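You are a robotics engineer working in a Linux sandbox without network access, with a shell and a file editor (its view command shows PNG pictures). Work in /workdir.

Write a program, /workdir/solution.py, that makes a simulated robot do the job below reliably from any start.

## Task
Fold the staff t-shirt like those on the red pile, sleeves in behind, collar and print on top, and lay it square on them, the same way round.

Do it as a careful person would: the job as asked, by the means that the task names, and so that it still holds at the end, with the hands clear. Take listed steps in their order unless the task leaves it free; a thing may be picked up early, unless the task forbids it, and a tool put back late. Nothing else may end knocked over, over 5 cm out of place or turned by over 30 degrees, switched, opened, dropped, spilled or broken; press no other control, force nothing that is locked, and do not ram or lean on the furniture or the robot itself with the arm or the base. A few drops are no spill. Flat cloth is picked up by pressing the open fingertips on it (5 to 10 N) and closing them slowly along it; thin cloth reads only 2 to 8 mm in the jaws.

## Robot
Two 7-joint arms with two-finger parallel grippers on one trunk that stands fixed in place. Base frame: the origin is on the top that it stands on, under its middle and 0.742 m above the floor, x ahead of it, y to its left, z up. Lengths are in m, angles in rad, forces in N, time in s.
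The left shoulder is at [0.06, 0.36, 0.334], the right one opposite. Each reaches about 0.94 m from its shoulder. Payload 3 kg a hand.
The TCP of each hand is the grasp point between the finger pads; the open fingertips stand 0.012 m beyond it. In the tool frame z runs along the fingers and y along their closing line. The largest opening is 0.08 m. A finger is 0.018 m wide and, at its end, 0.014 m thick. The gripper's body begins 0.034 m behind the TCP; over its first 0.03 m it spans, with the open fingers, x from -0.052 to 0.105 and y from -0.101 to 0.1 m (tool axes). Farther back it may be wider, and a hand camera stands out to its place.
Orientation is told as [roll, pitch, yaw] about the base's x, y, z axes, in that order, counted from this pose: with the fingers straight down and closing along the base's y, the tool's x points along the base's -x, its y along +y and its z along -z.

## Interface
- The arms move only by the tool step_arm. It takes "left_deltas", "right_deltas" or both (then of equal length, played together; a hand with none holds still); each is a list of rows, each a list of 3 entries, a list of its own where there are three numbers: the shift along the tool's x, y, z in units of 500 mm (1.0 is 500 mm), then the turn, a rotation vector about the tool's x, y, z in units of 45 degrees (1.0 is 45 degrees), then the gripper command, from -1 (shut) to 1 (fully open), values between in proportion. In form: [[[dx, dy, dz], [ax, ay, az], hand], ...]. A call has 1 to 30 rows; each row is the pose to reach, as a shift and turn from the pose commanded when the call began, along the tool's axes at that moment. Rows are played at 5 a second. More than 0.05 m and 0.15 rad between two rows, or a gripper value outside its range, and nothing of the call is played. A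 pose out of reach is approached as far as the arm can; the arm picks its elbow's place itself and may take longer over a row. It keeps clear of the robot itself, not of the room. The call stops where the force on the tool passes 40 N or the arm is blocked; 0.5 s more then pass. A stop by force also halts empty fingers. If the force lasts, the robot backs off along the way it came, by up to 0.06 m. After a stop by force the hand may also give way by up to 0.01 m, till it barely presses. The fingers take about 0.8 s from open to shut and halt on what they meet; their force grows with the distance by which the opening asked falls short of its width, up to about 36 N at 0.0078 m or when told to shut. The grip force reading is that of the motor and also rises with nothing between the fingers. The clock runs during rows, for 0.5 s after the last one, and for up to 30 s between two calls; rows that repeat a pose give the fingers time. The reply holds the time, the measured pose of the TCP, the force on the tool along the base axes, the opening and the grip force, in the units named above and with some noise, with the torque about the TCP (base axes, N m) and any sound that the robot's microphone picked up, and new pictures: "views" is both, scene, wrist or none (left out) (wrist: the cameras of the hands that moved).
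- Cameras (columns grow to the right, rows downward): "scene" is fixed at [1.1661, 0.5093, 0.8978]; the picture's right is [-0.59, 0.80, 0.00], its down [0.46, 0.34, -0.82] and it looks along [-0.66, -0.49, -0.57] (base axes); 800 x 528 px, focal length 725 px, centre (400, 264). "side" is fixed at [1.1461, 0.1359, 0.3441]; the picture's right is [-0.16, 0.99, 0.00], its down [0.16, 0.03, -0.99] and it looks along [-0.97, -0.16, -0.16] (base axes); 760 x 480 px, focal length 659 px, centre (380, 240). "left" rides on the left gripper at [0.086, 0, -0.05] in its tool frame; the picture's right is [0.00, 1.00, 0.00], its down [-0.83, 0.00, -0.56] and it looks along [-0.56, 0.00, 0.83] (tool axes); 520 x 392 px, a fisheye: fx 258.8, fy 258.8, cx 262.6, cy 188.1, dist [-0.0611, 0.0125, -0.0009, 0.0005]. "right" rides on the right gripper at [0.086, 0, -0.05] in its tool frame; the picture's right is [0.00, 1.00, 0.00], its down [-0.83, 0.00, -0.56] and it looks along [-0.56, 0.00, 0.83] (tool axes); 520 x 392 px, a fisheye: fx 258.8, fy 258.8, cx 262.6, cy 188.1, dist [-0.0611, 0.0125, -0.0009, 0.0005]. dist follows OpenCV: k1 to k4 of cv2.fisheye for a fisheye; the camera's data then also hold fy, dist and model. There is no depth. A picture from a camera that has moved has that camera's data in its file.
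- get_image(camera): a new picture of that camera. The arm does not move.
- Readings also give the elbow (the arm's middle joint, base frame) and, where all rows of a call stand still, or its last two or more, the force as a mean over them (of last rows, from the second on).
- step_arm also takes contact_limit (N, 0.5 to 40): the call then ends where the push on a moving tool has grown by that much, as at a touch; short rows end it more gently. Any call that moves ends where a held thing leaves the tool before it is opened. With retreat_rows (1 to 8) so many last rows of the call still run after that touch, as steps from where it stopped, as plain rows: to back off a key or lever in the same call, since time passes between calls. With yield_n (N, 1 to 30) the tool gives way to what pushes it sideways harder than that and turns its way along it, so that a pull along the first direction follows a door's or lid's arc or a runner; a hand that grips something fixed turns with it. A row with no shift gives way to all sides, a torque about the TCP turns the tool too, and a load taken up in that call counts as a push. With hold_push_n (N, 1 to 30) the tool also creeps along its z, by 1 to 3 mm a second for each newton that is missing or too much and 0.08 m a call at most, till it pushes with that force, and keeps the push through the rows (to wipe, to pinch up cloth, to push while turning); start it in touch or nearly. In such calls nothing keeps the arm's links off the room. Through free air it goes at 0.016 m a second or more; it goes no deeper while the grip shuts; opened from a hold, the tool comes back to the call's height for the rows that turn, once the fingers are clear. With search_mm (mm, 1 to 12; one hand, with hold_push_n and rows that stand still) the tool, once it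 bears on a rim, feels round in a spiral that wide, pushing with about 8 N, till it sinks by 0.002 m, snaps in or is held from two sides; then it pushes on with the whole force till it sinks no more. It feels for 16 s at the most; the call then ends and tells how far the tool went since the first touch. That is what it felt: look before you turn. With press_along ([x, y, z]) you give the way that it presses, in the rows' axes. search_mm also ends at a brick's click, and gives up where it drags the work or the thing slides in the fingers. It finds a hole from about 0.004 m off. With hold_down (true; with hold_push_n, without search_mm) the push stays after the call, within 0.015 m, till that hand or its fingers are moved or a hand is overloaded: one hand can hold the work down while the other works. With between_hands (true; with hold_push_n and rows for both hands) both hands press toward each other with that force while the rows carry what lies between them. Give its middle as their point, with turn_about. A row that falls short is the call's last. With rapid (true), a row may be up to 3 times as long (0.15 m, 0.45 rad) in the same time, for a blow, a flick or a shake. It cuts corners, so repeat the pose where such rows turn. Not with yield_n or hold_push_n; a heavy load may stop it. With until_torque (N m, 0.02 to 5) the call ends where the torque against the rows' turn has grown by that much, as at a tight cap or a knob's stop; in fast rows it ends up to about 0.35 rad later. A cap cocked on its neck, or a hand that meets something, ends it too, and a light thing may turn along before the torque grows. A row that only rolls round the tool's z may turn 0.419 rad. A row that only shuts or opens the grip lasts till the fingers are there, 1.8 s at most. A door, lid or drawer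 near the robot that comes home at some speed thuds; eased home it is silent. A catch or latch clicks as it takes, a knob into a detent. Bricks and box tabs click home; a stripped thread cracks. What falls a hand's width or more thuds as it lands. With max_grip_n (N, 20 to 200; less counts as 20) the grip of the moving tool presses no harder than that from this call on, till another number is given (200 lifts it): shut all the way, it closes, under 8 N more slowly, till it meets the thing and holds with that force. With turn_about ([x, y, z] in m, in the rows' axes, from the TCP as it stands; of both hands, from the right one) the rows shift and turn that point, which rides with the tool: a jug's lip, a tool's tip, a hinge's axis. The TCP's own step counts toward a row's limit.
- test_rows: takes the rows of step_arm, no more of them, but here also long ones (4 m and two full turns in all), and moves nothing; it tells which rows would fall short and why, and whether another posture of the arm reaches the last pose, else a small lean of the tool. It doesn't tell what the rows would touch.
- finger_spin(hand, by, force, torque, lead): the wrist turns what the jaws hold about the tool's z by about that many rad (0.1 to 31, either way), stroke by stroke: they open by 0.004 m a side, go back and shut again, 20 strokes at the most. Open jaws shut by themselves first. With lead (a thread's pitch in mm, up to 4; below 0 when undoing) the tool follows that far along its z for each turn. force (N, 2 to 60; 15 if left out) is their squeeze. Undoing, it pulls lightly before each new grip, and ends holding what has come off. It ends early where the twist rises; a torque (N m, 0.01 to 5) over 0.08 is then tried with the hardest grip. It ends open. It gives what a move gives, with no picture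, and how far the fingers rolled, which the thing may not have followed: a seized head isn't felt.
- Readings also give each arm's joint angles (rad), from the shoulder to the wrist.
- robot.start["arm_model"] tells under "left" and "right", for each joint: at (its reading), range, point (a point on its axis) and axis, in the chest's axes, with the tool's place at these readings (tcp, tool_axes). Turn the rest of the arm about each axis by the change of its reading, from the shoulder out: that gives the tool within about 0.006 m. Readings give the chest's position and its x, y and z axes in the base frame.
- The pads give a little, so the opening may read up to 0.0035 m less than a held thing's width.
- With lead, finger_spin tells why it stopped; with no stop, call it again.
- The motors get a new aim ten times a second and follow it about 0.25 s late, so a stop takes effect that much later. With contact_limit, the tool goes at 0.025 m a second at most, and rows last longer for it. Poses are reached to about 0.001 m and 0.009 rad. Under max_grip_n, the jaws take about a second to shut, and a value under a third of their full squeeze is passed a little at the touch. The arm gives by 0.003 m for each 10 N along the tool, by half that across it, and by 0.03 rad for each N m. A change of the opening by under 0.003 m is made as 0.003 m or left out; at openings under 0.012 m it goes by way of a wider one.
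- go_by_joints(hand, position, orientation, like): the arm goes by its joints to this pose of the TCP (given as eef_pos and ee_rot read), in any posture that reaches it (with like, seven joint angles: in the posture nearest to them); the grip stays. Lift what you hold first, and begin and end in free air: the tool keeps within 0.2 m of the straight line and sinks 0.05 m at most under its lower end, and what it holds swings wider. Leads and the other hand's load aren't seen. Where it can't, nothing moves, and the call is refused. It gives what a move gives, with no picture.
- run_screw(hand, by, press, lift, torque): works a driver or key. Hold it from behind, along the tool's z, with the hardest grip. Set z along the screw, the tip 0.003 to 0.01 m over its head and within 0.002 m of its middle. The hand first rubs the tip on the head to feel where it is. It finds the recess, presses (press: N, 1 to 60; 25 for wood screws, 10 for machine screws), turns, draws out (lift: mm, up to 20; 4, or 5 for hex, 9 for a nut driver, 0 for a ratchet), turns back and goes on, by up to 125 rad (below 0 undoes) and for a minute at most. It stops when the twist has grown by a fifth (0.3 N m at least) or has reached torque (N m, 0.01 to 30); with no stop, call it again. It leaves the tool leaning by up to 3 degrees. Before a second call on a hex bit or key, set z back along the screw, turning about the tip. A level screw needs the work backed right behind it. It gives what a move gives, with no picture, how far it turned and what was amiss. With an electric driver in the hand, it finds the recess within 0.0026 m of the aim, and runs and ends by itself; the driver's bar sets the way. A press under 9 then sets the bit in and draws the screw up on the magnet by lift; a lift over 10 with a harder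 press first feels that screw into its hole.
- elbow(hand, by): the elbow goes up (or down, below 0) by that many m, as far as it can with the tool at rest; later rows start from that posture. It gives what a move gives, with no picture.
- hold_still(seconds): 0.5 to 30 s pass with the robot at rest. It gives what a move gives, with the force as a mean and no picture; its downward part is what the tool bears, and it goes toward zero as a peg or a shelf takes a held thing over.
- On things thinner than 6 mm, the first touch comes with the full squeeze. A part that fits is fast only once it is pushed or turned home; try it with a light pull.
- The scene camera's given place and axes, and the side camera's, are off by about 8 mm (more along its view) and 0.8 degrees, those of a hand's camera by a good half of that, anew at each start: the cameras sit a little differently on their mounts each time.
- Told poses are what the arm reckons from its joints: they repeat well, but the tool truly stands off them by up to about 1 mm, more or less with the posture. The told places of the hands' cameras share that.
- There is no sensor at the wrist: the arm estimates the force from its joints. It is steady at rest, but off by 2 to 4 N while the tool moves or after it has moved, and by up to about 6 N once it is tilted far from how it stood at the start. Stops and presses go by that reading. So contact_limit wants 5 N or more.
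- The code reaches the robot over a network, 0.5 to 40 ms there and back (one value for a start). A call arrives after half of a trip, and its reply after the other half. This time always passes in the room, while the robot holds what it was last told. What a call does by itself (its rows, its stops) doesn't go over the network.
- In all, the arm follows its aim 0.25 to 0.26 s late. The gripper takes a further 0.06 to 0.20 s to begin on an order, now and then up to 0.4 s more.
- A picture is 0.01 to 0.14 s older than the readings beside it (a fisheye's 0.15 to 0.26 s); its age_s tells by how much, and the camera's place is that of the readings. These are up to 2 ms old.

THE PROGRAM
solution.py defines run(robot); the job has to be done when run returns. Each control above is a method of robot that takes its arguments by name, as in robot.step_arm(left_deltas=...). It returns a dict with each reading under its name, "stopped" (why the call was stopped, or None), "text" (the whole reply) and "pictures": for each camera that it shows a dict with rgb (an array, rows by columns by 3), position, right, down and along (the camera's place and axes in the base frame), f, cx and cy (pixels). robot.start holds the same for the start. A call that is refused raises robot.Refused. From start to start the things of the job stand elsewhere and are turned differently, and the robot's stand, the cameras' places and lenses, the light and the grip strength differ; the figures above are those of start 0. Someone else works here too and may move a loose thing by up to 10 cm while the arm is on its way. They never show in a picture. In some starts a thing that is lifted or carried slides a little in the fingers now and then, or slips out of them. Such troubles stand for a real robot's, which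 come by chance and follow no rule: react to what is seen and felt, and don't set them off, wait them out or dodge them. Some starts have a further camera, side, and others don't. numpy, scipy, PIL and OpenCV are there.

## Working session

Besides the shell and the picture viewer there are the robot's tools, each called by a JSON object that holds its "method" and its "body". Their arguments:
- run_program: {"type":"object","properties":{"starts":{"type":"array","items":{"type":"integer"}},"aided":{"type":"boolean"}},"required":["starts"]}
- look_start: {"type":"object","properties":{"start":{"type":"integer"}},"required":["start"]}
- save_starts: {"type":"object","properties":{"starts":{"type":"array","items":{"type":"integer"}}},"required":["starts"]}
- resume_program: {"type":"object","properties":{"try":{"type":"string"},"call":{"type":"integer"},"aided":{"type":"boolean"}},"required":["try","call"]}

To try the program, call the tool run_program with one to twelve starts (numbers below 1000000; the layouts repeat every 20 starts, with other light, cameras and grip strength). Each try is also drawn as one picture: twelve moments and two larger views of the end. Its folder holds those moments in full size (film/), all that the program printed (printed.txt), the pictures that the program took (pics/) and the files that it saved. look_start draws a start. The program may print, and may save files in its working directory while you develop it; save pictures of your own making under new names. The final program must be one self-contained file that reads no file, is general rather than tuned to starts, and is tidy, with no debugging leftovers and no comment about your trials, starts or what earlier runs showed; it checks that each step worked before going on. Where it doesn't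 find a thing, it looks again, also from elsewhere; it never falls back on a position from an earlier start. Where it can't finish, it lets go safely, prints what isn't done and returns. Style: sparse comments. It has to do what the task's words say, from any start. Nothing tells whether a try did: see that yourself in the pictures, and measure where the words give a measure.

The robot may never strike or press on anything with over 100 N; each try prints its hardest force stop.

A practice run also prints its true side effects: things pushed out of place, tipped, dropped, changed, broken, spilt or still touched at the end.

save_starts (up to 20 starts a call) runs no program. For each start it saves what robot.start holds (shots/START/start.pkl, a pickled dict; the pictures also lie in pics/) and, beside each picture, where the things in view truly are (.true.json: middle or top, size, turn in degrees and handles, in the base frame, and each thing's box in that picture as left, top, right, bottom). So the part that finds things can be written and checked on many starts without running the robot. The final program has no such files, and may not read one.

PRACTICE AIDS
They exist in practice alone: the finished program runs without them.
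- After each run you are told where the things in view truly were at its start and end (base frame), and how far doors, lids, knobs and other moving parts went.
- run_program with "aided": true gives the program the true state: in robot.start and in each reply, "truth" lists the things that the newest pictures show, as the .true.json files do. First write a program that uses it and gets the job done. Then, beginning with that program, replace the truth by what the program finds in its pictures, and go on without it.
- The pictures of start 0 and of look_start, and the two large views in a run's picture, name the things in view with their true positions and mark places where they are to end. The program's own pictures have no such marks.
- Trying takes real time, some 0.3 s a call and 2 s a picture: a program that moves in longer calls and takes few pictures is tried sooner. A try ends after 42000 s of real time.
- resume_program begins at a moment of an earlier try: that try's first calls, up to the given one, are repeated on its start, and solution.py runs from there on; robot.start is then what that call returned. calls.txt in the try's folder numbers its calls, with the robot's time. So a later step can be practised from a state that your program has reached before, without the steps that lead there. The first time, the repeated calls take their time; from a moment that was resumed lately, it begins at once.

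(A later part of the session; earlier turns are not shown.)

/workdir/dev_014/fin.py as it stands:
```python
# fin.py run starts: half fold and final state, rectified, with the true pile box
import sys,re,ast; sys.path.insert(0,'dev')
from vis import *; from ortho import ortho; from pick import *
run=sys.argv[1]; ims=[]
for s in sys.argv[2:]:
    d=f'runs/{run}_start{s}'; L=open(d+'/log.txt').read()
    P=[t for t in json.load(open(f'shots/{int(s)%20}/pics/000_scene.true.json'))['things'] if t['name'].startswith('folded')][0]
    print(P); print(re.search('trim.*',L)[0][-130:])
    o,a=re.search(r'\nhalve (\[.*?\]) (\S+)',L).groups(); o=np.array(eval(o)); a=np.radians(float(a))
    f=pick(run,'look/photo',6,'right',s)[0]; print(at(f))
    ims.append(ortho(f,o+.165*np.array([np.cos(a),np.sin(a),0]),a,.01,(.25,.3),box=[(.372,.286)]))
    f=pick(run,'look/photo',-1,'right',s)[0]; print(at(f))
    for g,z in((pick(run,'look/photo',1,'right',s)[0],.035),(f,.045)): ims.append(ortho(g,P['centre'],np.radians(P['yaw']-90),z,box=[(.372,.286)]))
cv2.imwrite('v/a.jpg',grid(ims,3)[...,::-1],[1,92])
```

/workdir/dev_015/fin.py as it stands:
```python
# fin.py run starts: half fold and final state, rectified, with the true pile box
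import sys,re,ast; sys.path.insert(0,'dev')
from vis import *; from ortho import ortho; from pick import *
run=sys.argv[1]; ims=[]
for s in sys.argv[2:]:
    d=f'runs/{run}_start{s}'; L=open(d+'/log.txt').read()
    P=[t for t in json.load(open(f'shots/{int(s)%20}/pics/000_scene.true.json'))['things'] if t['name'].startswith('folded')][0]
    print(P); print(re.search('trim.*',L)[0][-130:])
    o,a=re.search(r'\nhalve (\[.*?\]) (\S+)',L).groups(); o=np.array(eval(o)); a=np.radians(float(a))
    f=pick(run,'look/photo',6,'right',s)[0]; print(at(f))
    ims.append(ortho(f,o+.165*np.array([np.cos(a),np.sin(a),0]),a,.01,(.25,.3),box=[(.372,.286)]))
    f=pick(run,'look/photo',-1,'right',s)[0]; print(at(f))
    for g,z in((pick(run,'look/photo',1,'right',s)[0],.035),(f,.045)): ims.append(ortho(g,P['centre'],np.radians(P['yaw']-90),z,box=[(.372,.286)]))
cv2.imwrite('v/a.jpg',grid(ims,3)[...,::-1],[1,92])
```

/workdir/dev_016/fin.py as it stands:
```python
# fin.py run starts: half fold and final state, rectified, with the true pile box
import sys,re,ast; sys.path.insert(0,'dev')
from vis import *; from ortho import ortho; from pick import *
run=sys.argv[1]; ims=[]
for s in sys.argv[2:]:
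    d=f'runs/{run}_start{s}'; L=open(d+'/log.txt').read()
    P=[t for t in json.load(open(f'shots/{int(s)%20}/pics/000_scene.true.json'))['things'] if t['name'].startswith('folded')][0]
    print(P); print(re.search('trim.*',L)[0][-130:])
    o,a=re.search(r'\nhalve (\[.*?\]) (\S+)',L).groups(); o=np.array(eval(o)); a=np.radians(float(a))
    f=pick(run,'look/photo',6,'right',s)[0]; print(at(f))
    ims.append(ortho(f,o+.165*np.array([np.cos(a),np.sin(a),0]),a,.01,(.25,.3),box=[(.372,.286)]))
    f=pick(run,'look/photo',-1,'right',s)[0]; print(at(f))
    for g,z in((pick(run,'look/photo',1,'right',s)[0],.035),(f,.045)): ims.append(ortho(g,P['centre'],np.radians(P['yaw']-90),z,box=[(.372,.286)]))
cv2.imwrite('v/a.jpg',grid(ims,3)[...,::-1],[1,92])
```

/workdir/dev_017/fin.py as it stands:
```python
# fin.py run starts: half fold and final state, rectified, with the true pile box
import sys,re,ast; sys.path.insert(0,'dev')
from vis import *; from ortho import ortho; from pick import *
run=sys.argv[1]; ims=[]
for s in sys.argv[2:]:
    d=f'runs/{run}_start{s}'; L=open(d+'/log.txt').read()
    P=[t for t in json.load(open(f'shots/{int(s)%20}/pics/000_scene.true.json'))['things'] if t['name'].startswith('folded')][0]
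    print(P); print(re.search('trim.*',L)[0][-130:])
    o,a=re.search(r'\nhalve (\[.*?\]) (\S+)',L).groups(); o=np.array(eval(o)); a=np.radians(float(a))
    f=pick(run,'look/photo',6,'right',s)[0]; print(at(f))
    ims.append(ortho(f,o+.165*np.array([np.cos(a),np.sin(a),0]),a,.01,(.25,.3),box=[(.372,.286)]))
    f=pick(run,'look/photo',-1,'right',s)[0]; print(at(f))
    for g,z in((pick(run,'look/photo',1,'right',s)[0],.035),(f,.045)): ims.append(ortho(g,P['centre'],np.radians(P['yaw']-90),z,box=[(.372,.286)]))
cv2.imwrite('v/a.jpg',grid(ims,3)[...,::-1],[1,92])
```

```bash
cd /workdir && ls -d runs/022* && for d in runs/022_start*; do echo "== $d"; grep -E '^([0-9]+ \{|insist|span|sleeve|hem|horn|crease|follow|MISSED|SETBACK|pat|collar|neck)' $d/log.txt | cut -c1-200; done
```

```text
runs/022_start20
runs/022_start21
runs/022_start24
runs/022_start26
runs/022_start27
runs/022_start29
runs/022_start30
runs/022_start31
runs/022_start34
runs/022_start35
runs/022_start38
runs/022_start39
== runs/022_start20
0 {'t': 0.002, 'lean': 0.15, 'pat': True}
span 0.6967
collar 0.7404
neck [0.2898, 0.3256, -0.0046] -34.7638 [-0.0272, -0.0003] [0.4399, 0.4743, 0.0] [0.2126, 0.1317, 0.0]
sleeve 0.2316 -0.0058
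collar 0.7042
neck [0.2978, 0.338, -0.0046] -37.6582 [-0.0261, 0.0145] [0.4613, 0.4721, 0.0] [0.2101, 0.1469, 0.0]
hem [0.038, 0.228] [0.1882, -0.0777, -0.0046]
insist the hem does not lie straight [0.0, 0.0] 0.022
horn [-0.0125, 0.0662] [0.2388, -0.0013]
insist the chest does not lie flat [0.0026, 0.01] [0.022, 0.04]
crease [0.1985, -0.0845, -0.0046] 2.2833 [0.0065, -0.0106] 0.343 [0.333, 0.341, 0.343] 0.2325
insist the halved shirt is not as long as the pile 0.002 0.024
follow (array([-0.0033,  0.    ]), np.float64(0.7012635981085635))
insist the shirt is not in the middle of the pile [0.0051, 0.0083] [0.02, 0.025]
insist the shirt sticks out over the pile [0.011, 0.003, 0.0085, 0.0185] [0.028, 0.028, 0.024, 0.03]
pat (-0.11, 0.115) (0.081, 0.049)
pat (0.14, 0.115) (0.081, 0.049)
pat (0.14, -0.115) (0.076, 0.049)
pat (-0.11, -0.115) (0.076, 0.048)
== runs/022_start21
1 {'t': 0.005, 'lean': 0.35, 'pat': False, 'force': 'sticks out'}
span 0.6908
collar 1.554
neck [0.3231, 0.2989, -0.0025] -34.8256 [0.0035, 0.0113] [0.4699, 0.4407, 0.0] [0.2037, 0.1261, 0.0]
sleeve 0.2179 0.0067
collar 1.4122
neck [0.3422, 0.3173, -0.0025] -37.1252 [0.0091, 0.0372] [0.5048, 0.4432, 0.0] [0.2122, 0.147, 0.0]
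hem [nan, nan] [0.21, 0.06, -0.0025]
insist the hem does not lie straight [0.0, 0.0] 0.022
horn [-0.0249, 0.0554] [0.2078, -0.0076]
insist the chest does not lie flat [0.0213, 0.0145] [0.022, 0.04]
crease [0.206, 0.0391, -0.0025] 3.5965 [-0.004, -0.0209] 0.383 [0.371, 0.38, 0.383] 0.2123
insist the halved shirt is not as long as the pile 0.038 0.024
SETBACK 0 the halved shirt is not as long as the pile
span 0.6802
span 0.7476
collar 2.5936
neck [0.392, 0.4157, -0.0025] -44.6695 [-0.0044, 0.1467] [0.496, 0.484, 0.0] [0.2513, 0.2631, 0.0]
sleeve 0.1016 -0.0183
SETBACK 1 the collar does not lie open
== runs/022_start24
4 {'t': 0.002, 'lean': 0.15, 'pat': True}
span 0.7174
collar 1.6993
neck [0.2315, -0.0411, -0.0078] 3.5533 [-0.039, -0.012] [0.287, 0.1528, 0.0] [0.238, -0.2564, 0.0]
sleeve 0.2594 -0.0132
collar 1.811
neck [0.2319, -0.0409, -0.0078] 3.8427 [-0.0387, -0.0117] [0.2902, 0.1515, 0.0] [0.238, -0.2567, 0.0]
hem [0.054, 0.195] [0.304, -0.2855, -0.0078]
insist the hem does not lie straight [0.0, 0.0] 0.022
horn [-0.0102, 0.0725] [0.2435, -0.0137]
insist the chest does not lie flat [0.0002, 0.0087] [0.022, 0.04]
crease [0.31, -0.2878, -0.0078] -1.9442 [0.0031, -0.0055] 0.357 [0.323, 0.199, 0.357] 0.2406
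insist the halved shirt is not as long as the pile 0.012 0.024
follow (array([-0.0125,  0.0059]), np.float64(-1.8183741353747345))
insist the shirt is not in the middle of the pile [0.0043, 0.0019] [0.02, 0.025]
insist the shirt sticks out over the pile [0.865, 0.865, 0.0245, 0.0245] [0.028, 0.028, 0.024, 0.03]
SETBACK 0 the shirt sticks out over the pile
span 0.7215
span 0.731
collar 2.6237
neck [0.2536, 0.05, -0.0078] -7.6426 [-0.0232, 0.0804] [0.3321, 0.1704, 0.0] [0.2175, -0.1465, 0.0]
sleeve 0.1784 0.0161
collar 3.0
SETBACK 1 the collar does not lie open
== runs/022_start26
15 {'t': 0.005, 'lean': 0.35, 'pat': False}
span 0.7194
collar 1.9444
neck [0.271, 0.3541, -0.005] -15.4825 [-0.0337, -0.0038] [0.3889, 0.5159, 0.0] [0.2006, 0.1518, 0.0]
sleeve 0.2524 -0.0143
collar 2.1286
neck [0.2685, 0.3488, -0.005] -14.9151 [-0.0339, -0.0096] [0.3913, 0.505, 0.0] [0.1974, 0.1456, 0.0]
hem [0.048, 0.172] [0.2365, -0.0297, -0.005]
insist the hem does not lie straight [0.0, 0.018] 0.022
horn [-0.0208, 0.0965] [0.232, -0.0005]
insist the chest does not lie flat [0.0012, 0.0195] [0.022, 0.04]
crease [0.2215, -0.015, -0.005] -4.3561 [-0.0107, 0.018] 0.337 [0.327, 0.339, 0.337] 0.2434
insist the halved shirt is not as long as the pile 0.008 0.024
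follow (array([-0.002, -0.003]), np.float64(0.36997346705954165))
insist the shirt is not in the middle of the pile [0.0071, 0.0059] [0.02, 0.025]
insist the shirt sticks out over the pile [0.027, 0.014, 0.0225, 0.0065] [0.028, 0.028, 0.024, 0.03]
== runs/022_start27
7 {'t': 0.002, 'lean': 0.15, 'pat': True}
span 0.7018
collar 0.8046
neck [0.2516, -0.0342, -0.0056] -2.2817 [-0.0392, -0.0126] [0.3047, 0.1684, 0.0] [0.2912, -0.2388, 0.0]
sleeve 0.2509 -0.0057
collar 0.8338
neck [0.2491, -0.0322, -0.0056] -2.1875 [-0.0416, -0.0106] [0.3036, 0.1691, 0.0] [0.2873, -0.2369, 0.0]
hem [0.065, 0.246] [0.2633, -0.1796, -0.0056]
insist the hem does not lie straight [0.0, 0.0] 0.022
horn [-0.0106, 0.0696] [0.2464, -0.0061]
insist the chest does not lie flat [0.003, 0.0018] [0.022, 0.04]
crease [0.2724, -0.1834, -0.0056] 0.4129 [0.006, -0.0078] 0.347 [0.33, 0.338, 0.347] 0.2404
insist the halved shirt is not as long as the pile 0.002 0.024
follow (array([-0.006 , -0.0086]), np.float64(1.7659211571943811))
insist the shirt is not in the middle of the pile [0.0007, 0.0022] [0.02, 0.025]
insist the shirt sticks out over the pile [0.012, 0.018, 0.0055, 0.0235] [0.028, 0.028, 0.024, 0.03]
pat (-0.11, 0.115) (0.086, 0.047)
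pat (0.14, 0.115) (0.086, 0.047)
pat (0.14, -0.115) (0.073, 0.047)
pat (-0.11, -0.115) (0.073, 0.046)
== runs/022_start29
9 {'t': 0.002, 'lean': 0.15, 'pat': False}
span 0.7041
collar 0.8523
neck [0.2895, 0.304, -0.0041] -40.8309 [-0.0272, -0.0032] [0.4516, 0.4364, 0.0] [0.1925, 0.121, 0.0]
sleeve 0.236 0.0027
collar 0.6643
neck [0.2971, 0.3102, -0.0041] -40.1897 [-0.0244, 0.0062] [0.4647, 0.4356, 0.0] [0.1975, 0.1257, 0.0]
MISSED left
hem [0.057, 0.212] [0.2434, 0.1716, -0.0041]
insist the hem does not lie straight [0.0, 0.0] 0.022
horn [-0.0154, 0.053] [0.2335, -0.0101]
insist the chest does not lie flat [0.005, 0.0145] [0.022, 0.04]
crease [0.2464, 0.1478, -0.0041] 3.3579 [0.0051, -0.0235] 0.358 [0.277, 0.348, 0.358] 0.2288
insist the halved shirt is not as long as the pile 0.013 0.024
follow (array([-0.0078,  0.0021]), np.float64(0.12309588844672167))
insist the shirt is not in the middle of the pile [0.0132, 0.0092] [0.02, 0.025]
insist the shirt sticks out over the pile [0.013, 0.011, 0.0065, 0.0255] [0.028, 0.028, 0.024, 0.03]
== runs/022_start30
10 {'t': 0.005, 'lean': 0.35, 'pat': False, 'force': 'sticks out'}
span 0.7016
collar 1.7753
neck [0.2597, -0.0243, -0.0083] 3.2765 [-0.022, 0.006] [0.3174, 0.1673, 0.0] [0.275, -0.2384, 0.0]
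sleeve 0.2367 -0.0061
collar 0.5681
neck [0.2556, -0.0223, -0.0083] -6.5173 [-0.0262, 0.0077] [0.3301, 0.1749, 0.0] [0.2749, -0.2333, 0.0]
hem [0.056, 0.19] [0.3088, -0.2881, -0.0083]
insist the hem does not lie straight [0.0, 0.0] 0.022
horn [-0.013, 0.0656] [0.2399, -0.0128]
insist the chest does not lie flat [0.0012, 0.0009] [0.022, 0.04]
crease [0.3186, -0.2955, -0.0083] -0.1976 [0.0028, -0.012] 0.357 [0.316, 0.347, 0.357] 0.2371
insist the halved shirt is not as long as the pile 0.012 0.024
follow None
insist the shirt is not in the middle of the pile [0.004, 0.0032] [0.02, 0.025]
insist the shirt sticks out over the pile [0.016, 0.01, 0.0065, 0.0255] [0.028, 0.028, 0.024, 0.03]
SETBACK 0 FORCED the shirt sticks out over the pile
span 0.6978
span 0.7278
collar 3.0
SETBACK 1 the collar does not lie open
== runs/022_start31
11 {'t': 0.005, 'lean': 0.15, 'pat': True}
span 0.6965
collar 0.9584
neck [0.2842, 0.3442, 0.0004] -27.8244 [-0.041, 0.0134] [0.4224, 0.495, 0.0] [0.225, 0.1459, 0.0]
sleeve 0.2339 -0.0302
collar 0.977
neck [0.2848, 0.3668, 0.0004] -29.9865 [-0.0515, 0.0334] [0.4316, 0.5138, 0.0] [0.2225, 0.1671, 0.0]
hem [0.071, 0.234] [0.2873, -0.0212, 0.0004]
insist the hem does not lie straight [0.0, 0.0] 0.022
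horn [-0.0138, 0.0727] [0.2347, 0.0016]
insist the chest does not lie flat [0.0055, 0.0064] [0.022, 0.04]
crease [0.2925, -0.0244, 0.0004] 1.4845 [0.0042, -0.0044] 0.338 [0.306, 0.326, 0.338] 0.2305
insist the halved shirt is not as long as the pile 0.007 0.024
follow (array([-0.004 ,  0.0056]), np.float64(-0.302087397369433))
insist the shirt is not in the middle of the pile [0.0065, 0.0101] [0.02, 0.025]
insist the shirt sticks out over the pile [0.008, 0.006, -0.0015, 0.0175] [0.028, 0.028, 0.024, 0.03]
pat (-0.11, 0.115) (0.078, 0.047)
pat (0.14, 0.115) (0.078, 0.046)
pat (0.14, -0.115) (0.071, 0.046)
pat (-0.11, -0.115) (0.071, 0.046)
== runs/022_start34
14 {'t': 0.002, 'lean': 0.35, 'pat': False}
span 0.7192
collar 0.8722
neck [0.2253, -0.0295, -0.0064] -7.2042 [-0.0453, -0.0108] [0.2972, 0.1669, 0.0] [0.2476, -0.2345, 0.0]
sleeve 0.2526 -0.0065
collar 0.8258
neck [0.2263, -0.029, -0.0064] -7.8991 [-0.0444, -0.0102] [0.3002, 0.1676, 0.0] [0.2476, -0.2346, 0.0]
hem [0.067, 0.206] [0.285, -0.2333, -0.0064]
insist the hem does not lie straight [0.0, 0.0] 0.022
horn [-0.0121, 0.0559] [0.2426, -0.0161]
insist the chest does not lie flat [0.0006, 0.0055] [0.022, 0.04]
crease [0.3005, -0.2489, -0.0064] 1.2501 [0.0056, -0.0212] 0.35 [0.347, 0.341, 0.35] 0.237
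insist the halved shirt is not as long as the pile 0.005 0.024
follow (array([-0.0111,  0.0024]), np.float64(1.4729113193462586))
insist the shirt is not in the middle of the pile [0.004, 0.0104] [0.02, 0.025]
insist the shirt sticks out over the pile [0.012, 0.008, 0.0025, 0.0165] [0.028, 0.028, 0.024, 0.03]
== runs/022_start35
15 {'t': 0.005, 'lean': 0.35, 'pat': False}
span 0.7096
collar 1.3218
neck [0.3033, 0.3175, 0.0007] -27.927 [-0.0115, -0.0008] [0.4374, 0.4758, 0.0] [0.2124, 0.1262, 0.0]
sleeve 0.2324 -0.0083
collar 1.2672
neck [0.3097, 0.3267, 0.0007] -29.2894 [-0.0103, 0.0104] [0.4518, 0.4728, 0.0] [0.2136, 0.1385, 0.0]
hem [0.059, 0.221] [0.2391, -0.0169, 0.0007]
insist the hem does not lie straight [0.0, 0.0] 0.022
horn [-0.0154, 0.0709] [0.2278, -0.0052]
insist the chest does not lie flat [0.0108, 0.0014] [0.022, 0.04]
crease [0.2418, -0.0229, 0.0007] 0.3318 [0.0011, -0.0065] 0.337 [0.312, 0.326, 0.337] 0.2267
insist the halved shirt is not as long as the pile 0.008 0.024
follow (array([-0.004 , -0.0017]), np.float64(1.254783235361637))
insist the shirt is not in the middle of the pile [0.0107, 0.0112] [0.02, 0.025]
insist the shirt sticks out over the pile [0.023, 0.013, 0.0035, 0.0225] [0.028, 0.028, 0.024, 0.03]
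== runs/022_start38
18 {'t': 0.005, 'lean': 0.15, 'pat': False, 'force': 'sticks out'}
span 0.6925
collar 0.6182
neck [0.3328, 0.0425, -0.0045] -27.3778 [-0.0315, -0.0045] [0.4696, 0.2029, 0.0] [0.2825, -0.1614, 0.0]
sleeve 0.2374 0.0022
collar 0.5451
neck [0.3416, 0.0443, -0.0045] -28.5215 [-0.0242, 0.0007] [0.4829, 0.201, 0.0] [0.283, -0.1585, 0.0]
hem [0.035, 0.222] [0.218, -0.1244, -0.0045]
insist the hem does not lie straight [0.0, 0.0] 0.022
horn [-0.0153, 0.0645] [0.242, -0.0049]
insist the chest does not lie flat [0.0033, 0.0081] [0.022, 0.04]
crease [0.2261, -0.1344, -0.0045] 1.8093 [0.0032, -0.0124] 0.361 [0.357, 0.352, 0.361] 0.239
insist the halved shirt is not as long as the pile 0.016 0.024
follow (array([-0.0069,  0.0008]), np.float64(0.49586503624812545))
insist the shirt is not in the middle of the pile [0.0031, 0.0006] [0.02, 0.025]
insist the shirt sticks out over the pile [0.018, 0.011, 0.0095, 0.0275] [0.028, 0.028, 0.024, 0.03]
SETBACK 0 FORCED the shirt sticks out over the pile
span 0.7087
span 0.7362
collar 3.0
SETBACK 1 the collar does not lie open
== runs/022_start39
19 {'t': 0.005, 'lean': 0.35, 'pat': False, 'force': 'sticks out'}
span 0.6865
collar 1.6779
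neck [0.3375, 0.3224, -0.0059] -28.0799 [-0.003, 0.0111] [0.4819, 0.4603, 0.0] [0.2348, 0.1398, 0.0]
sleeve 0.2261 0.0047
collar 1.5841
neck [0.3486, 0.3325, -0.0059] -31.4874 [0.0005, 0.0257] [0.5067, 0.4548, 0.0] [0.2334, 0.1528, 0.0]
MISSED left
hem [nan, nan] [0.28, 0.18, -0.0059]
insist the hem does not lie straight [0.0, 0.0] 0.022
horn [0.0616, 0.0252] [0.2071, -0.0169]
insist the chest does not lie flat [0.1084, 0.0355] [0.022, 0.04]
SETBACK 0 the chest does not lie flat
MISSED left
MISSED left
SETBACK 1 the shirt is not in the fingers
```

```bash
cd /workdir && python3 dev/fin.py 022 end 20 27 26 34 31 29 35
```

```text
(no output)
```

View /workdir/v/a.jpg

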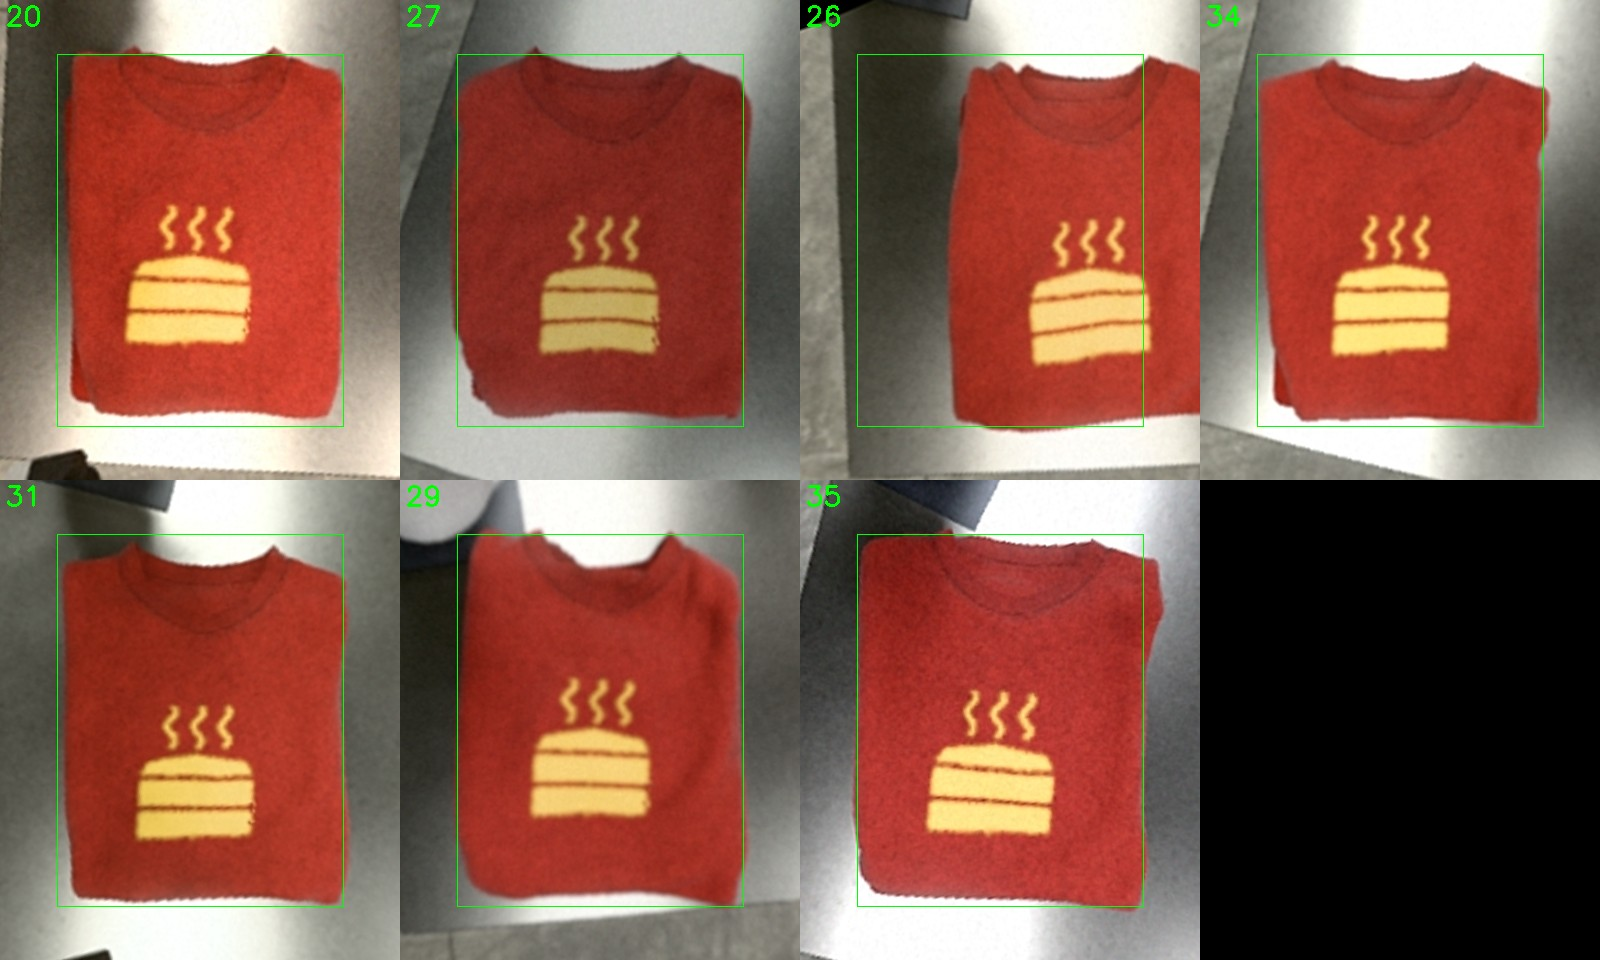

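```bash
cd /workdir
cat dev/spr.py dev/pick.py dev/st.py dev/tr.py; grep -v 'truth\|state' runs/022_start21/log.txt | cut -c1-220
```

```text
# spr.py run [starts]: rectified spread with the shoulder pinches -> v/a.jpg
import sys,re,ast,glob; sys.path.insert(0,'dev')
from vis import *; from ortho import ortho; from pick import *
run=sys.argv[1]; ims=[]
for s in sys.argv[2:] or sorted((d.split('start')[1] for d in glob.glob(f'runs/{run}_start*')),key=int):
  try:
    d=f'runs/{run}_start{s}'; L=open(d+'/log.txt').read()
    k=L.index('\nflips'); o,a=re.findall(r'\nneck (\[.*?\]) (\S+)',L[:k])[-1]; o=np.array(eval(o)); a=np.radians(float(a))
    n=int(re.findall(r'# (\d+) look/photo',L[:k])[-1]); f=min(glob.glob(f'{d}/c{n:03d}_[lr]*.png'),key=lambda f:np.linalg.norm(load(f)['position'][:2]-o[:2]))
    A=np.array([np.cos(a),np.sin(a),0]); l=np.array([-A[1],A[0],0]); c=o+.12*A; res=.0013
    im=ortho(f,c,a,o[2]+.004,(.2,.42),res)
    px=lambda p:(int(((np.array(p)-c)@l+.42)/res),int(((np.array(p)-c)@A+.2)/res))
    for h,v in eval(re.findall(r'\npinch (.*)',L[:k])[-1]).items():
        for sg in (1,-1): cv2.circle(im,px(np.array(v[0])+sg*.032*np.array([-np.sin(v[1]+v[2]),np.cos(v[1]+v[2]),0])),6,(0,255,0),1)
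    t=at(f)
    for nme,p in zip(('H0','H1','S2','S3','N'),t['own_corners']+[t['neck']]): cv2.circle(im,px(p),2,(0,255,255),-1); cv2.putText(im,nme,px(p),0,.4,(0,255,255),1)
    cv2.putText(im,s,(5,25),0,.9,(0,255,0),2); ims.append(im)
  except Exception as e: print(s,repr(e))
cv2.imwrite('v/a.jpg',grid(ims,3)[...,::-1],[1,90])
# pick.py run fnpattern index cam starts... -> prints picture files of the index-th call whose fn matches and has pictures
import sys,re,os,glob
def pick(run,pat,idx,cam,s):
    d=f'runs/{run}_start{s}'; c=[]
    for l in open(d+'/log.txt'):
        m=re.match(r'# (\d+) (\S+)',l)
        if m and re.search(pat,m[2]):
            fs=[f for k in(['left','right'] if cam=='hand' else [cam]) for f in glob.glob(f'{d}/c{int(m[1]):03d}_{k}.png')]
            if fs: c.append(fs[0])
    return c if idx=='all' else c[int(idx):][:1] if -len(c)<=int(idx) else []
if __name__=='__main__':
    print(*[f for s in sys.argv[5:] for i in sys.argv[3].split(',') for f in pick(*sys.argv[1:3],i,sys.argv[4],s)])
def truths(d):
    import ast
    T={};n=0
    for l in open(d+'/log.txt'):
        if l.startswith('# '): n=int(l.split()[1])
        elif l.startswith('   truth'): T[n]=ast.literal_eval(l[9:])
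    return T
def at(f):
    T=truths(os.path.dirname(f)); n=int(os.path.basename(f)[1:4]); return T[max(k for k in T if k<=n)]
# st.py run fnregex starts: hands and truth keypoints (cm) in the halving frame, or the pile's for lay_on_pile
import sys,re,ast,json,numpy as np
run=sys.argv[1]
def loc(p,o,a):
    d=np.array(p[:2])-o[:2]; return '('+','.join('%.1f'%(100*x) for x in [d@[np.cos(a),np.sin(a)],d@[-np.sin(a),np.cos(a)],p[2]])+')'
for s in sys.argv[3:]:
    L=open(f'runs/{run}_start{s}/log.txt').read().split('\n'); o=None; cur=None; print('==',s,*[l for l in L if re.match(r'\d+ \{',l)]); tag=''
    P=[t for t in json.load(open(f'shots/{int(s)%20}/pics/000_scene.true.json'))['things'] if t['name'].startswith('folded')][0]
    for l in L:
        m=re.match(r'halve (\[.*?\]) (\S+)',l)
        if m: o=np.array(eval(m[1])); a=np.radians(float(m[2]))
        if l.startswith('test'): tag=l[5:]
        if l.startswith('# '): cur=l
        if l.startswith('   truth') and cur and o is not None and re.search(sys.argv[2],cur.split()[2]):
            t=ast.literal_eval(l[9:]); f=(np.array(P['centre']),np.radians(P['yaw']-90)) if 'lay_on' in cur else (o,a)
            print(cur.split()[1],tag,*[h+loc(eval(p),*f) for h,p in re.findall(r'([lr])(\[.*?\]) w',cur)],*[n+loc(c,*f) for n,c in zip(('H0','H1','S2','S3','N'),t['own_corners']+[t['neck']])]); tag=''
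# tr.py run fnpattern starts...: truth keypoints after the matching calls
import sys,re,ast,numpy as np
def cm(p): return '('+','.join(str(int(round(x*100))) for x in p)+')'
for s in sys.argv[3:]:
    print('==',s); cur=None
    for l in open(f'runs/{sys.argv[1]}_start{s}/log.txt'):
        m=re.match(r'# (\d+) (\S+)',l)
        if m: cur=l if re.search(sys.argv[2],m[2]) else None
        elif cur and l.startswith('   truth'):
            t=ast.literal_eval(l[9:]); hs=' '.join(h+cm(ast.literal_eval(p))+f'w{float(w)*1000:.0f}' for h,p,w in re.findall(r'([lr])(\[.*?\]) w([\d.]+)',cur))
            print(cur.split()[1],hs,*[n+cm(c) for n,c in zip(('H0','H1','S2','S3'),t['own_corners'])],'N'+cm(t['neck']))
1 {'t': 0.005, 'lean': 0.35, 'pat': False, 'force': 'sticks out'}
# 1 look/photograph t 2.3 l[0.552, 0.293, 0.496] w0.08 r[0.445, -0.111, 0.536] w0.08 ['scene', 'right', 'left']  
fit 1.0
# 2 look/photograph t 5.2 l[0.36, 0.689, 0.359] w0.08 r[0.44, -0.212, 0.391] w0.08 ['scene', 'right', 'left']  
# 3 look/photograph t 9.4 l[0.359, 0.69, 0.359] w0.08 r[0.334, -0.195, 0.391] w0.08 ['scene', 'right', 'left']  
# 4 look/photograph t 13.4 l[0.402, -0.17, 0.406] w0.08 r[0.36, -0.69, 0.359] w0.08 ['scene', 'right', 'left']  
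fit 0.9808
fit 0.9808
trim {'left': array([0.00751793, 0.00382544, 0.00139086]), 'right': array([0.00430395, 0.00416553, 0.00049633])} (array([ 0.3572, -0.1931, -0.005 ]), np.float64(352.0), 0) (array([ 0.3551, -0.1899, -0.005 ]), np.float64(
# 5 look/photograph t 18.2 l[0.552, 0.293, 0.495] w0.08 r[0.445, -0.111, 0.536] w0.08 ['scene', 'right', 'left']  
# 6 look/photograph t 21.5 l[0.333, 0.141, 0.336] w0.08 r[0.359, -0.69, 0.36] w0.08 ['scene', 'right', 'left']  
pinch {'left': ([0.283, 0.178, -0.005], -0.39, 0.0, 0.4, 0.0)}
# 7 pinch_tip/pinch t 23.6 l[0.283, 0.177, 0.037] w0.06   
# 8 pinch/touch t 25.8 l[0.284, 0.177, 0.014] w0.06  stopped in row 8 (left hand): the force on the tool changed by as much as was asked; the commanded pose now lies on the row's line, as far along as the tool got 
# 9 pinch/shut t 28.5 l[0.283, 0.177, 0.014] w0.0059 ['scene', 'left']  
# 10 hang/look t 29.2 r[0.36, -0.69, 0.36] w0.08   
# 11 take_diagonal/hang t 34.0 l[0.378, -0.002, 1.04] w0.0055   
# 12 take_lowest/photograph t 36.6 r[0.39, -0.23, 0.325] w0.08 ['scene', 'right']  
# 13 take_lowest/photograph t 38.9 r[0.578, -0.123, 0.324] w0.08 ['scene', 'right']  
# 14 take_lowest/photograph t 40.5 r[0.497, -0.2, 0.325] w0.08 ['scene', 'right']  
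corner [0.4612, 0.0059, 0.33]
# 15 take_diagonal/take_lowest t 42.6 r[0.459, 0.013, 0.353] w0.08   
# 16 take_diagonal/take_lowest t 44.4 r[0.46, 0.012, 0.353] w0.0031   
span 0.6908
spread [0.3, 0.29, -0.0025] -15.0 0.6905 [0.291, -0.4516] [0.2859, -0.4218]
# 17 fold_shirt/spread t 51.4 l[0.265, 0.505, 0.307] w0.0051 r[0.1, -0.113, 0.658] w0.003   
# 18 spread/raise_elbows t 53.1 l[0.265, 0.506, 0.308] w0.0051   ['left hand out of reach, approached as far as the arm can: row 1']
# 19 fold_shirt/spread t 55.7 l[0.529, 0.487, 0.037] w0.0051 r[0.365, -0.134, 0.387] w0.003 ['scene']  
# 20 fold_shirt/spread t 58.7 r[0.468, -0.192, 0.086] w0.003   
# 21 fold_shirt/spread t 60.0 r[0.468, -0.192, 0.086] w0.08   
# 22 look/photograph t 63.0 r[0.332, 0.212, 0.388] w0.08 ['scene', 'right']  
collar 1.554
neck [0.3231, 0.2989, -0.0025] -34.8256 [0.0035, 0.0113] [0.4699, 0.4407, 0.0] [0.2037, 0.1261, 0.0]
sleeve 0.2179 0.0067
# 23 take_shoulders/release_sleeve t 65.2 l[0.578, 0.484, 0.038] w0.0051   
# 24 take_shoulders/release_sleeve t 66.7 l[0.578, 0.484, 0.038] w0.08   
# 25 look/photograph t 71.5 l[0.398, 0.237, 0.374] w0.08 r[0.36, -0.689, 0.36] w0.08 ['scene', 'right', 'left']  
# 26 look/raise_elbows t 73.6 r[0.36, -0.69, 0.36] w0.08   ['right hand out of reach, approached as far as the arm can: row 1']
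collar 1.4122
neck [0.3422, 0.3173, -0.0025] -37.1252 [0.0091, 0.0372] [0.5048, 0.4432, 0.0] [0.2122, 0.147, 0.0]
pinch {'left': ([0.51, 0.426, -0.003], -1.28, 0.0, 0.0, 0.0), 'right': ([0.228, 0.138, -0.003], -0.54, 0.23, 0.0, 0.0)}
# 27 take_shoulders/pinch t 76.0 l[0.51, 0.426, 0.04] w0.05   
# 28 pinch/touch t 78.3 l[0.51, 0.426, 0.015] w0.05  stopped in row 9 (left hand): the force on the tool changed by as much as was asked; the commanded pose now lies on the row's line, as far along as the tool got 
# 29 take_shoulders/pinch t 82.6 r[0.232, 0.135, 0.039] w0.05   
# 30 pinch/touch t 84.9 r[0.232, 0.136, 0.012] w0.05  stopped in row 9 (right hand): the force on the tool changed by as much as was asked; the commanded pose now lies on the row's line, as far along as the tool got 
# 31 pinch/shut t 90.4 l[0.51, 0.425, 0.015] w0.0035 r[0.232, 0.135, 0.013] w0.004 ['scene', 'right', 'left']  
flips {'left': 0, 'right': 0}
halve [0.21, 0.06, -0.0025] 0.0
# 32 halve/halve t 93.7 l[0.342, 0.276, 0.686] w0.0033 r[0.342, -0.11, 0.687] w0.0039   
# 33 halve/halve t 96.1 l[0.232, 0.276, 0.668] w0.0033 r[0.233, -0.111, 0.669] w0.0039 ['scene']  
# 34 halve/halve t 99.6 l[0.502, 0.276, 0.438] w0.0033 r[0.503, -0.112, 0.44] w0.0039   
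# 35 halve/photograph t 100.5 l[0.502, 0.276, 0.438] w0.0033 r[0.503, -0.112, 0.439] w0.0039 ['scene', 'right', 'left']  
hem [nan, nan] [0.21, 0.06, -0.0025]
insist the hem does not lie straight [0.0, 0.0] 0.022
# 36 halve/halve t 106.4 l[0.267, 0.255, 0.022] w0.0033 r[0.268, -0.136, 0.072] w0.0039 ['scene']  
# 37 halve/halve t 112.2 l[0.267, 0.25, 0.022] w0.0403 r[0.267, -0.13, 0.071] w0.0399   
# 38 look/photograph t 116.0 l[0.421, 0.055, 0.373] w0.08 r[0.361, -0.689, 0.364] w0.0799 ['scene', 'right', 'left']  
# 39 look/raise_elbows t 117.5 r[0.361, -0.689, 0.364] w0.0799   ['right hand out of reach, approached as far as the arm can: row 1']
horn [-0.0249, 0.0554] [0.2078, -0.0076]
insist the chest does not lie flat [0.0213, 0.0145] [0.022, 0.04]
crease [0.206, 0.0391, -0.0025] 3.5965 [-0.004, -0.0209] 0.383 [0.371, 0.38, 0.383] 0.2123
insist the halved shirt is not as long as the pile 0.038 0.024
SETBACK 0 the halved shirt is not as long as the pile
# 40 regroup t 118.4 l[0.421, 0.055, 0.373] w0.08 r[0.361, -0.689, 0.364] w0.0799   
# 41 pinch_beside_collar/look t 121.3 l[0.359, 0.69, 0.359] w0.08 r[0.361, -0.689, 0.363] w0.0799   
pinch {'left': ([0.212, 0.135, -0.003], 0.06, -0.45, 0.52, 0.0)}
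# 42 pinch_beside_collar/pinch t 125.1 l[0.212, 0.135, 0.039] w0.05   
# 43 pinch/touch t 127.3 l[0.213, 0.134, 0.014] w0.05  stopped in row 8 (left hand): the force on the tool changed by as much as was asked; the commanded pose now lies on the row's line, as far along as the tool got 
# 44 pinch/shut t 130.0 l[0.214, 0.133, 0.014] w0.0046 ['scene', 'left']  
# 45 hang/look t 130.8 r[0.361, -0.689, 0.363] w0.0799   
# 46 take_diagonal/hang t 135.4 l[0.38, 0.0, 1.04] w0.0043   
# 47 take_lowest/photograph t 137.9 r[0.389, -0.23, 0.325] w0.0799 ['scene', 'right']  
# 48 take_lowest/photograph t 140.0 r[0.576, -0.122, 0.324] w0.0799 ['scene', 'right']  
# 49 take_lowest/photograph t 141.6 r[0.496, -0.199, 0.324] w0.0799 ['scene', 'right']  
corner [0.4485, -0.0321, 0.34]
# 50 take_diagonal/take_lowest t 143.7 r[0.444, -0.024, 0.362] w0.0799   
# 51 take_diagonal/take_lowest t 145.0 r[0.445, -0.024, 0.362] w0.0019   
span 0.6802
# 52 take_diagonal/hand_over t 149.8 l[0.379, 0.241, 0.437] w0.0037 r[0.381, -0.237, 0.842] w0.0019 ['scene']  
# 53 take_diagonal/hand_over t 151.1 l[0.379, 0.241, 0.436] w0.0796   
# 54 hang/look t 153.2 l[0.359, 0.69, 0.359] w0.0796   
# 55 take_diagonal/hang t 157.5 r[0.381, 0.006, 1.038] w0.0018   
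# 56 take_lowest/photograph t 160.1 l[0.388, 0.231, 0.325] w0.0796 ['scene', 'left']  
# 57 take_lowest/photograph t 162.1 l[0.576, 0.122, 0.325] w0.0796 ['scene', 'left']  
# 58 take_lowest/photograph t 163.7 l[0.495, 0.2, 0.325] w0.0796 ['scene', 'left']  
corner [0.3752, 0.0486, 0.27]
# 59 take_diagonal/take_lowest t 165.8 l[0.37, 0.042, 0.294] w0.0796   
# 60 take_diagonal/take_lowest t 168.5 l[0.371, 0.042, 0.293] w0.0043   
span 0.7476
spread [0.3, 0.29, -0.0025] -15.0 0.7472 [0.291, -0.4516] [0.2859, -0.4218]
# 61 fold_shirt/spread t 174.5 l[0.264, 0.506, 0.307] w0.0043 r[0.1, -0.111, 0.657] w0.0016   
# 62 spread/raise_elbows t 176.3 l[0.265, 0.506, 0.307] w0.0043   ['left hand out of reach, approached as far as the arm can: row 1']
# 63 fold_shirt/spread t 178.9 l[0.528, 0.487, 0.037] w0.0043 r[0.363, -0.132, 0.387] w0.0016 ['scene']  
# 64 fold_shirt/spread t 181.9 r[0.467, -0.193, 0.086] w0.0016   
# 65 fold_shirt/spread t 183.2 r[0.467, -0.193, 0.087] w0.08   
# 66 look/photograph t 186.2 r[0.33, 0.213, 0.385] w0.08 ['scene', 'right']  
collar 2.5936
neck [0.392, 0.4157, -0.0025] -44.6695 [-0.0044, 0.1467] [0.496, 0.484, 0.0] [0.2513, 0.2631, 0.0]
sleeve 0.1016 -0.0183
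# 67 take_shoulders/release_sleeve t 189.1 l[0.678, 0.533, 0.037] w0.0043   
# 68 take_shoulders/release_sleeve t 190.4 l[0.678, 0.533, 0.037] w0.08   
# 69 look/photograph t 195.1 l[0.4, 0.237, 0.373] w0.08 r[0.361, -0.689, 0.363] w0.08 ['scene', 'right', 'left']  
# 70 look/raise_elbows t 196.7 r[0.361, -0.689, 0.364] w0.08   ['right hand out of reach, approached as far as the arm can: row 1']
# 71 take_shoulders/look_at_collar t 197.4 l[0.4, 0.237, 0.373] w0.08   
SETBACK 1 the collar does not lie open
# 72 regroup t 198.2 l[0.4, 0.237, 0.373] w0.08 r[0.361, -0.689, 0.364] w0.08   
# 73 let_go/look t 200.3 l[0.359, 0.69, 0.36] w0.08 r[0.361, -0.689, 0.364] w0.08   
```

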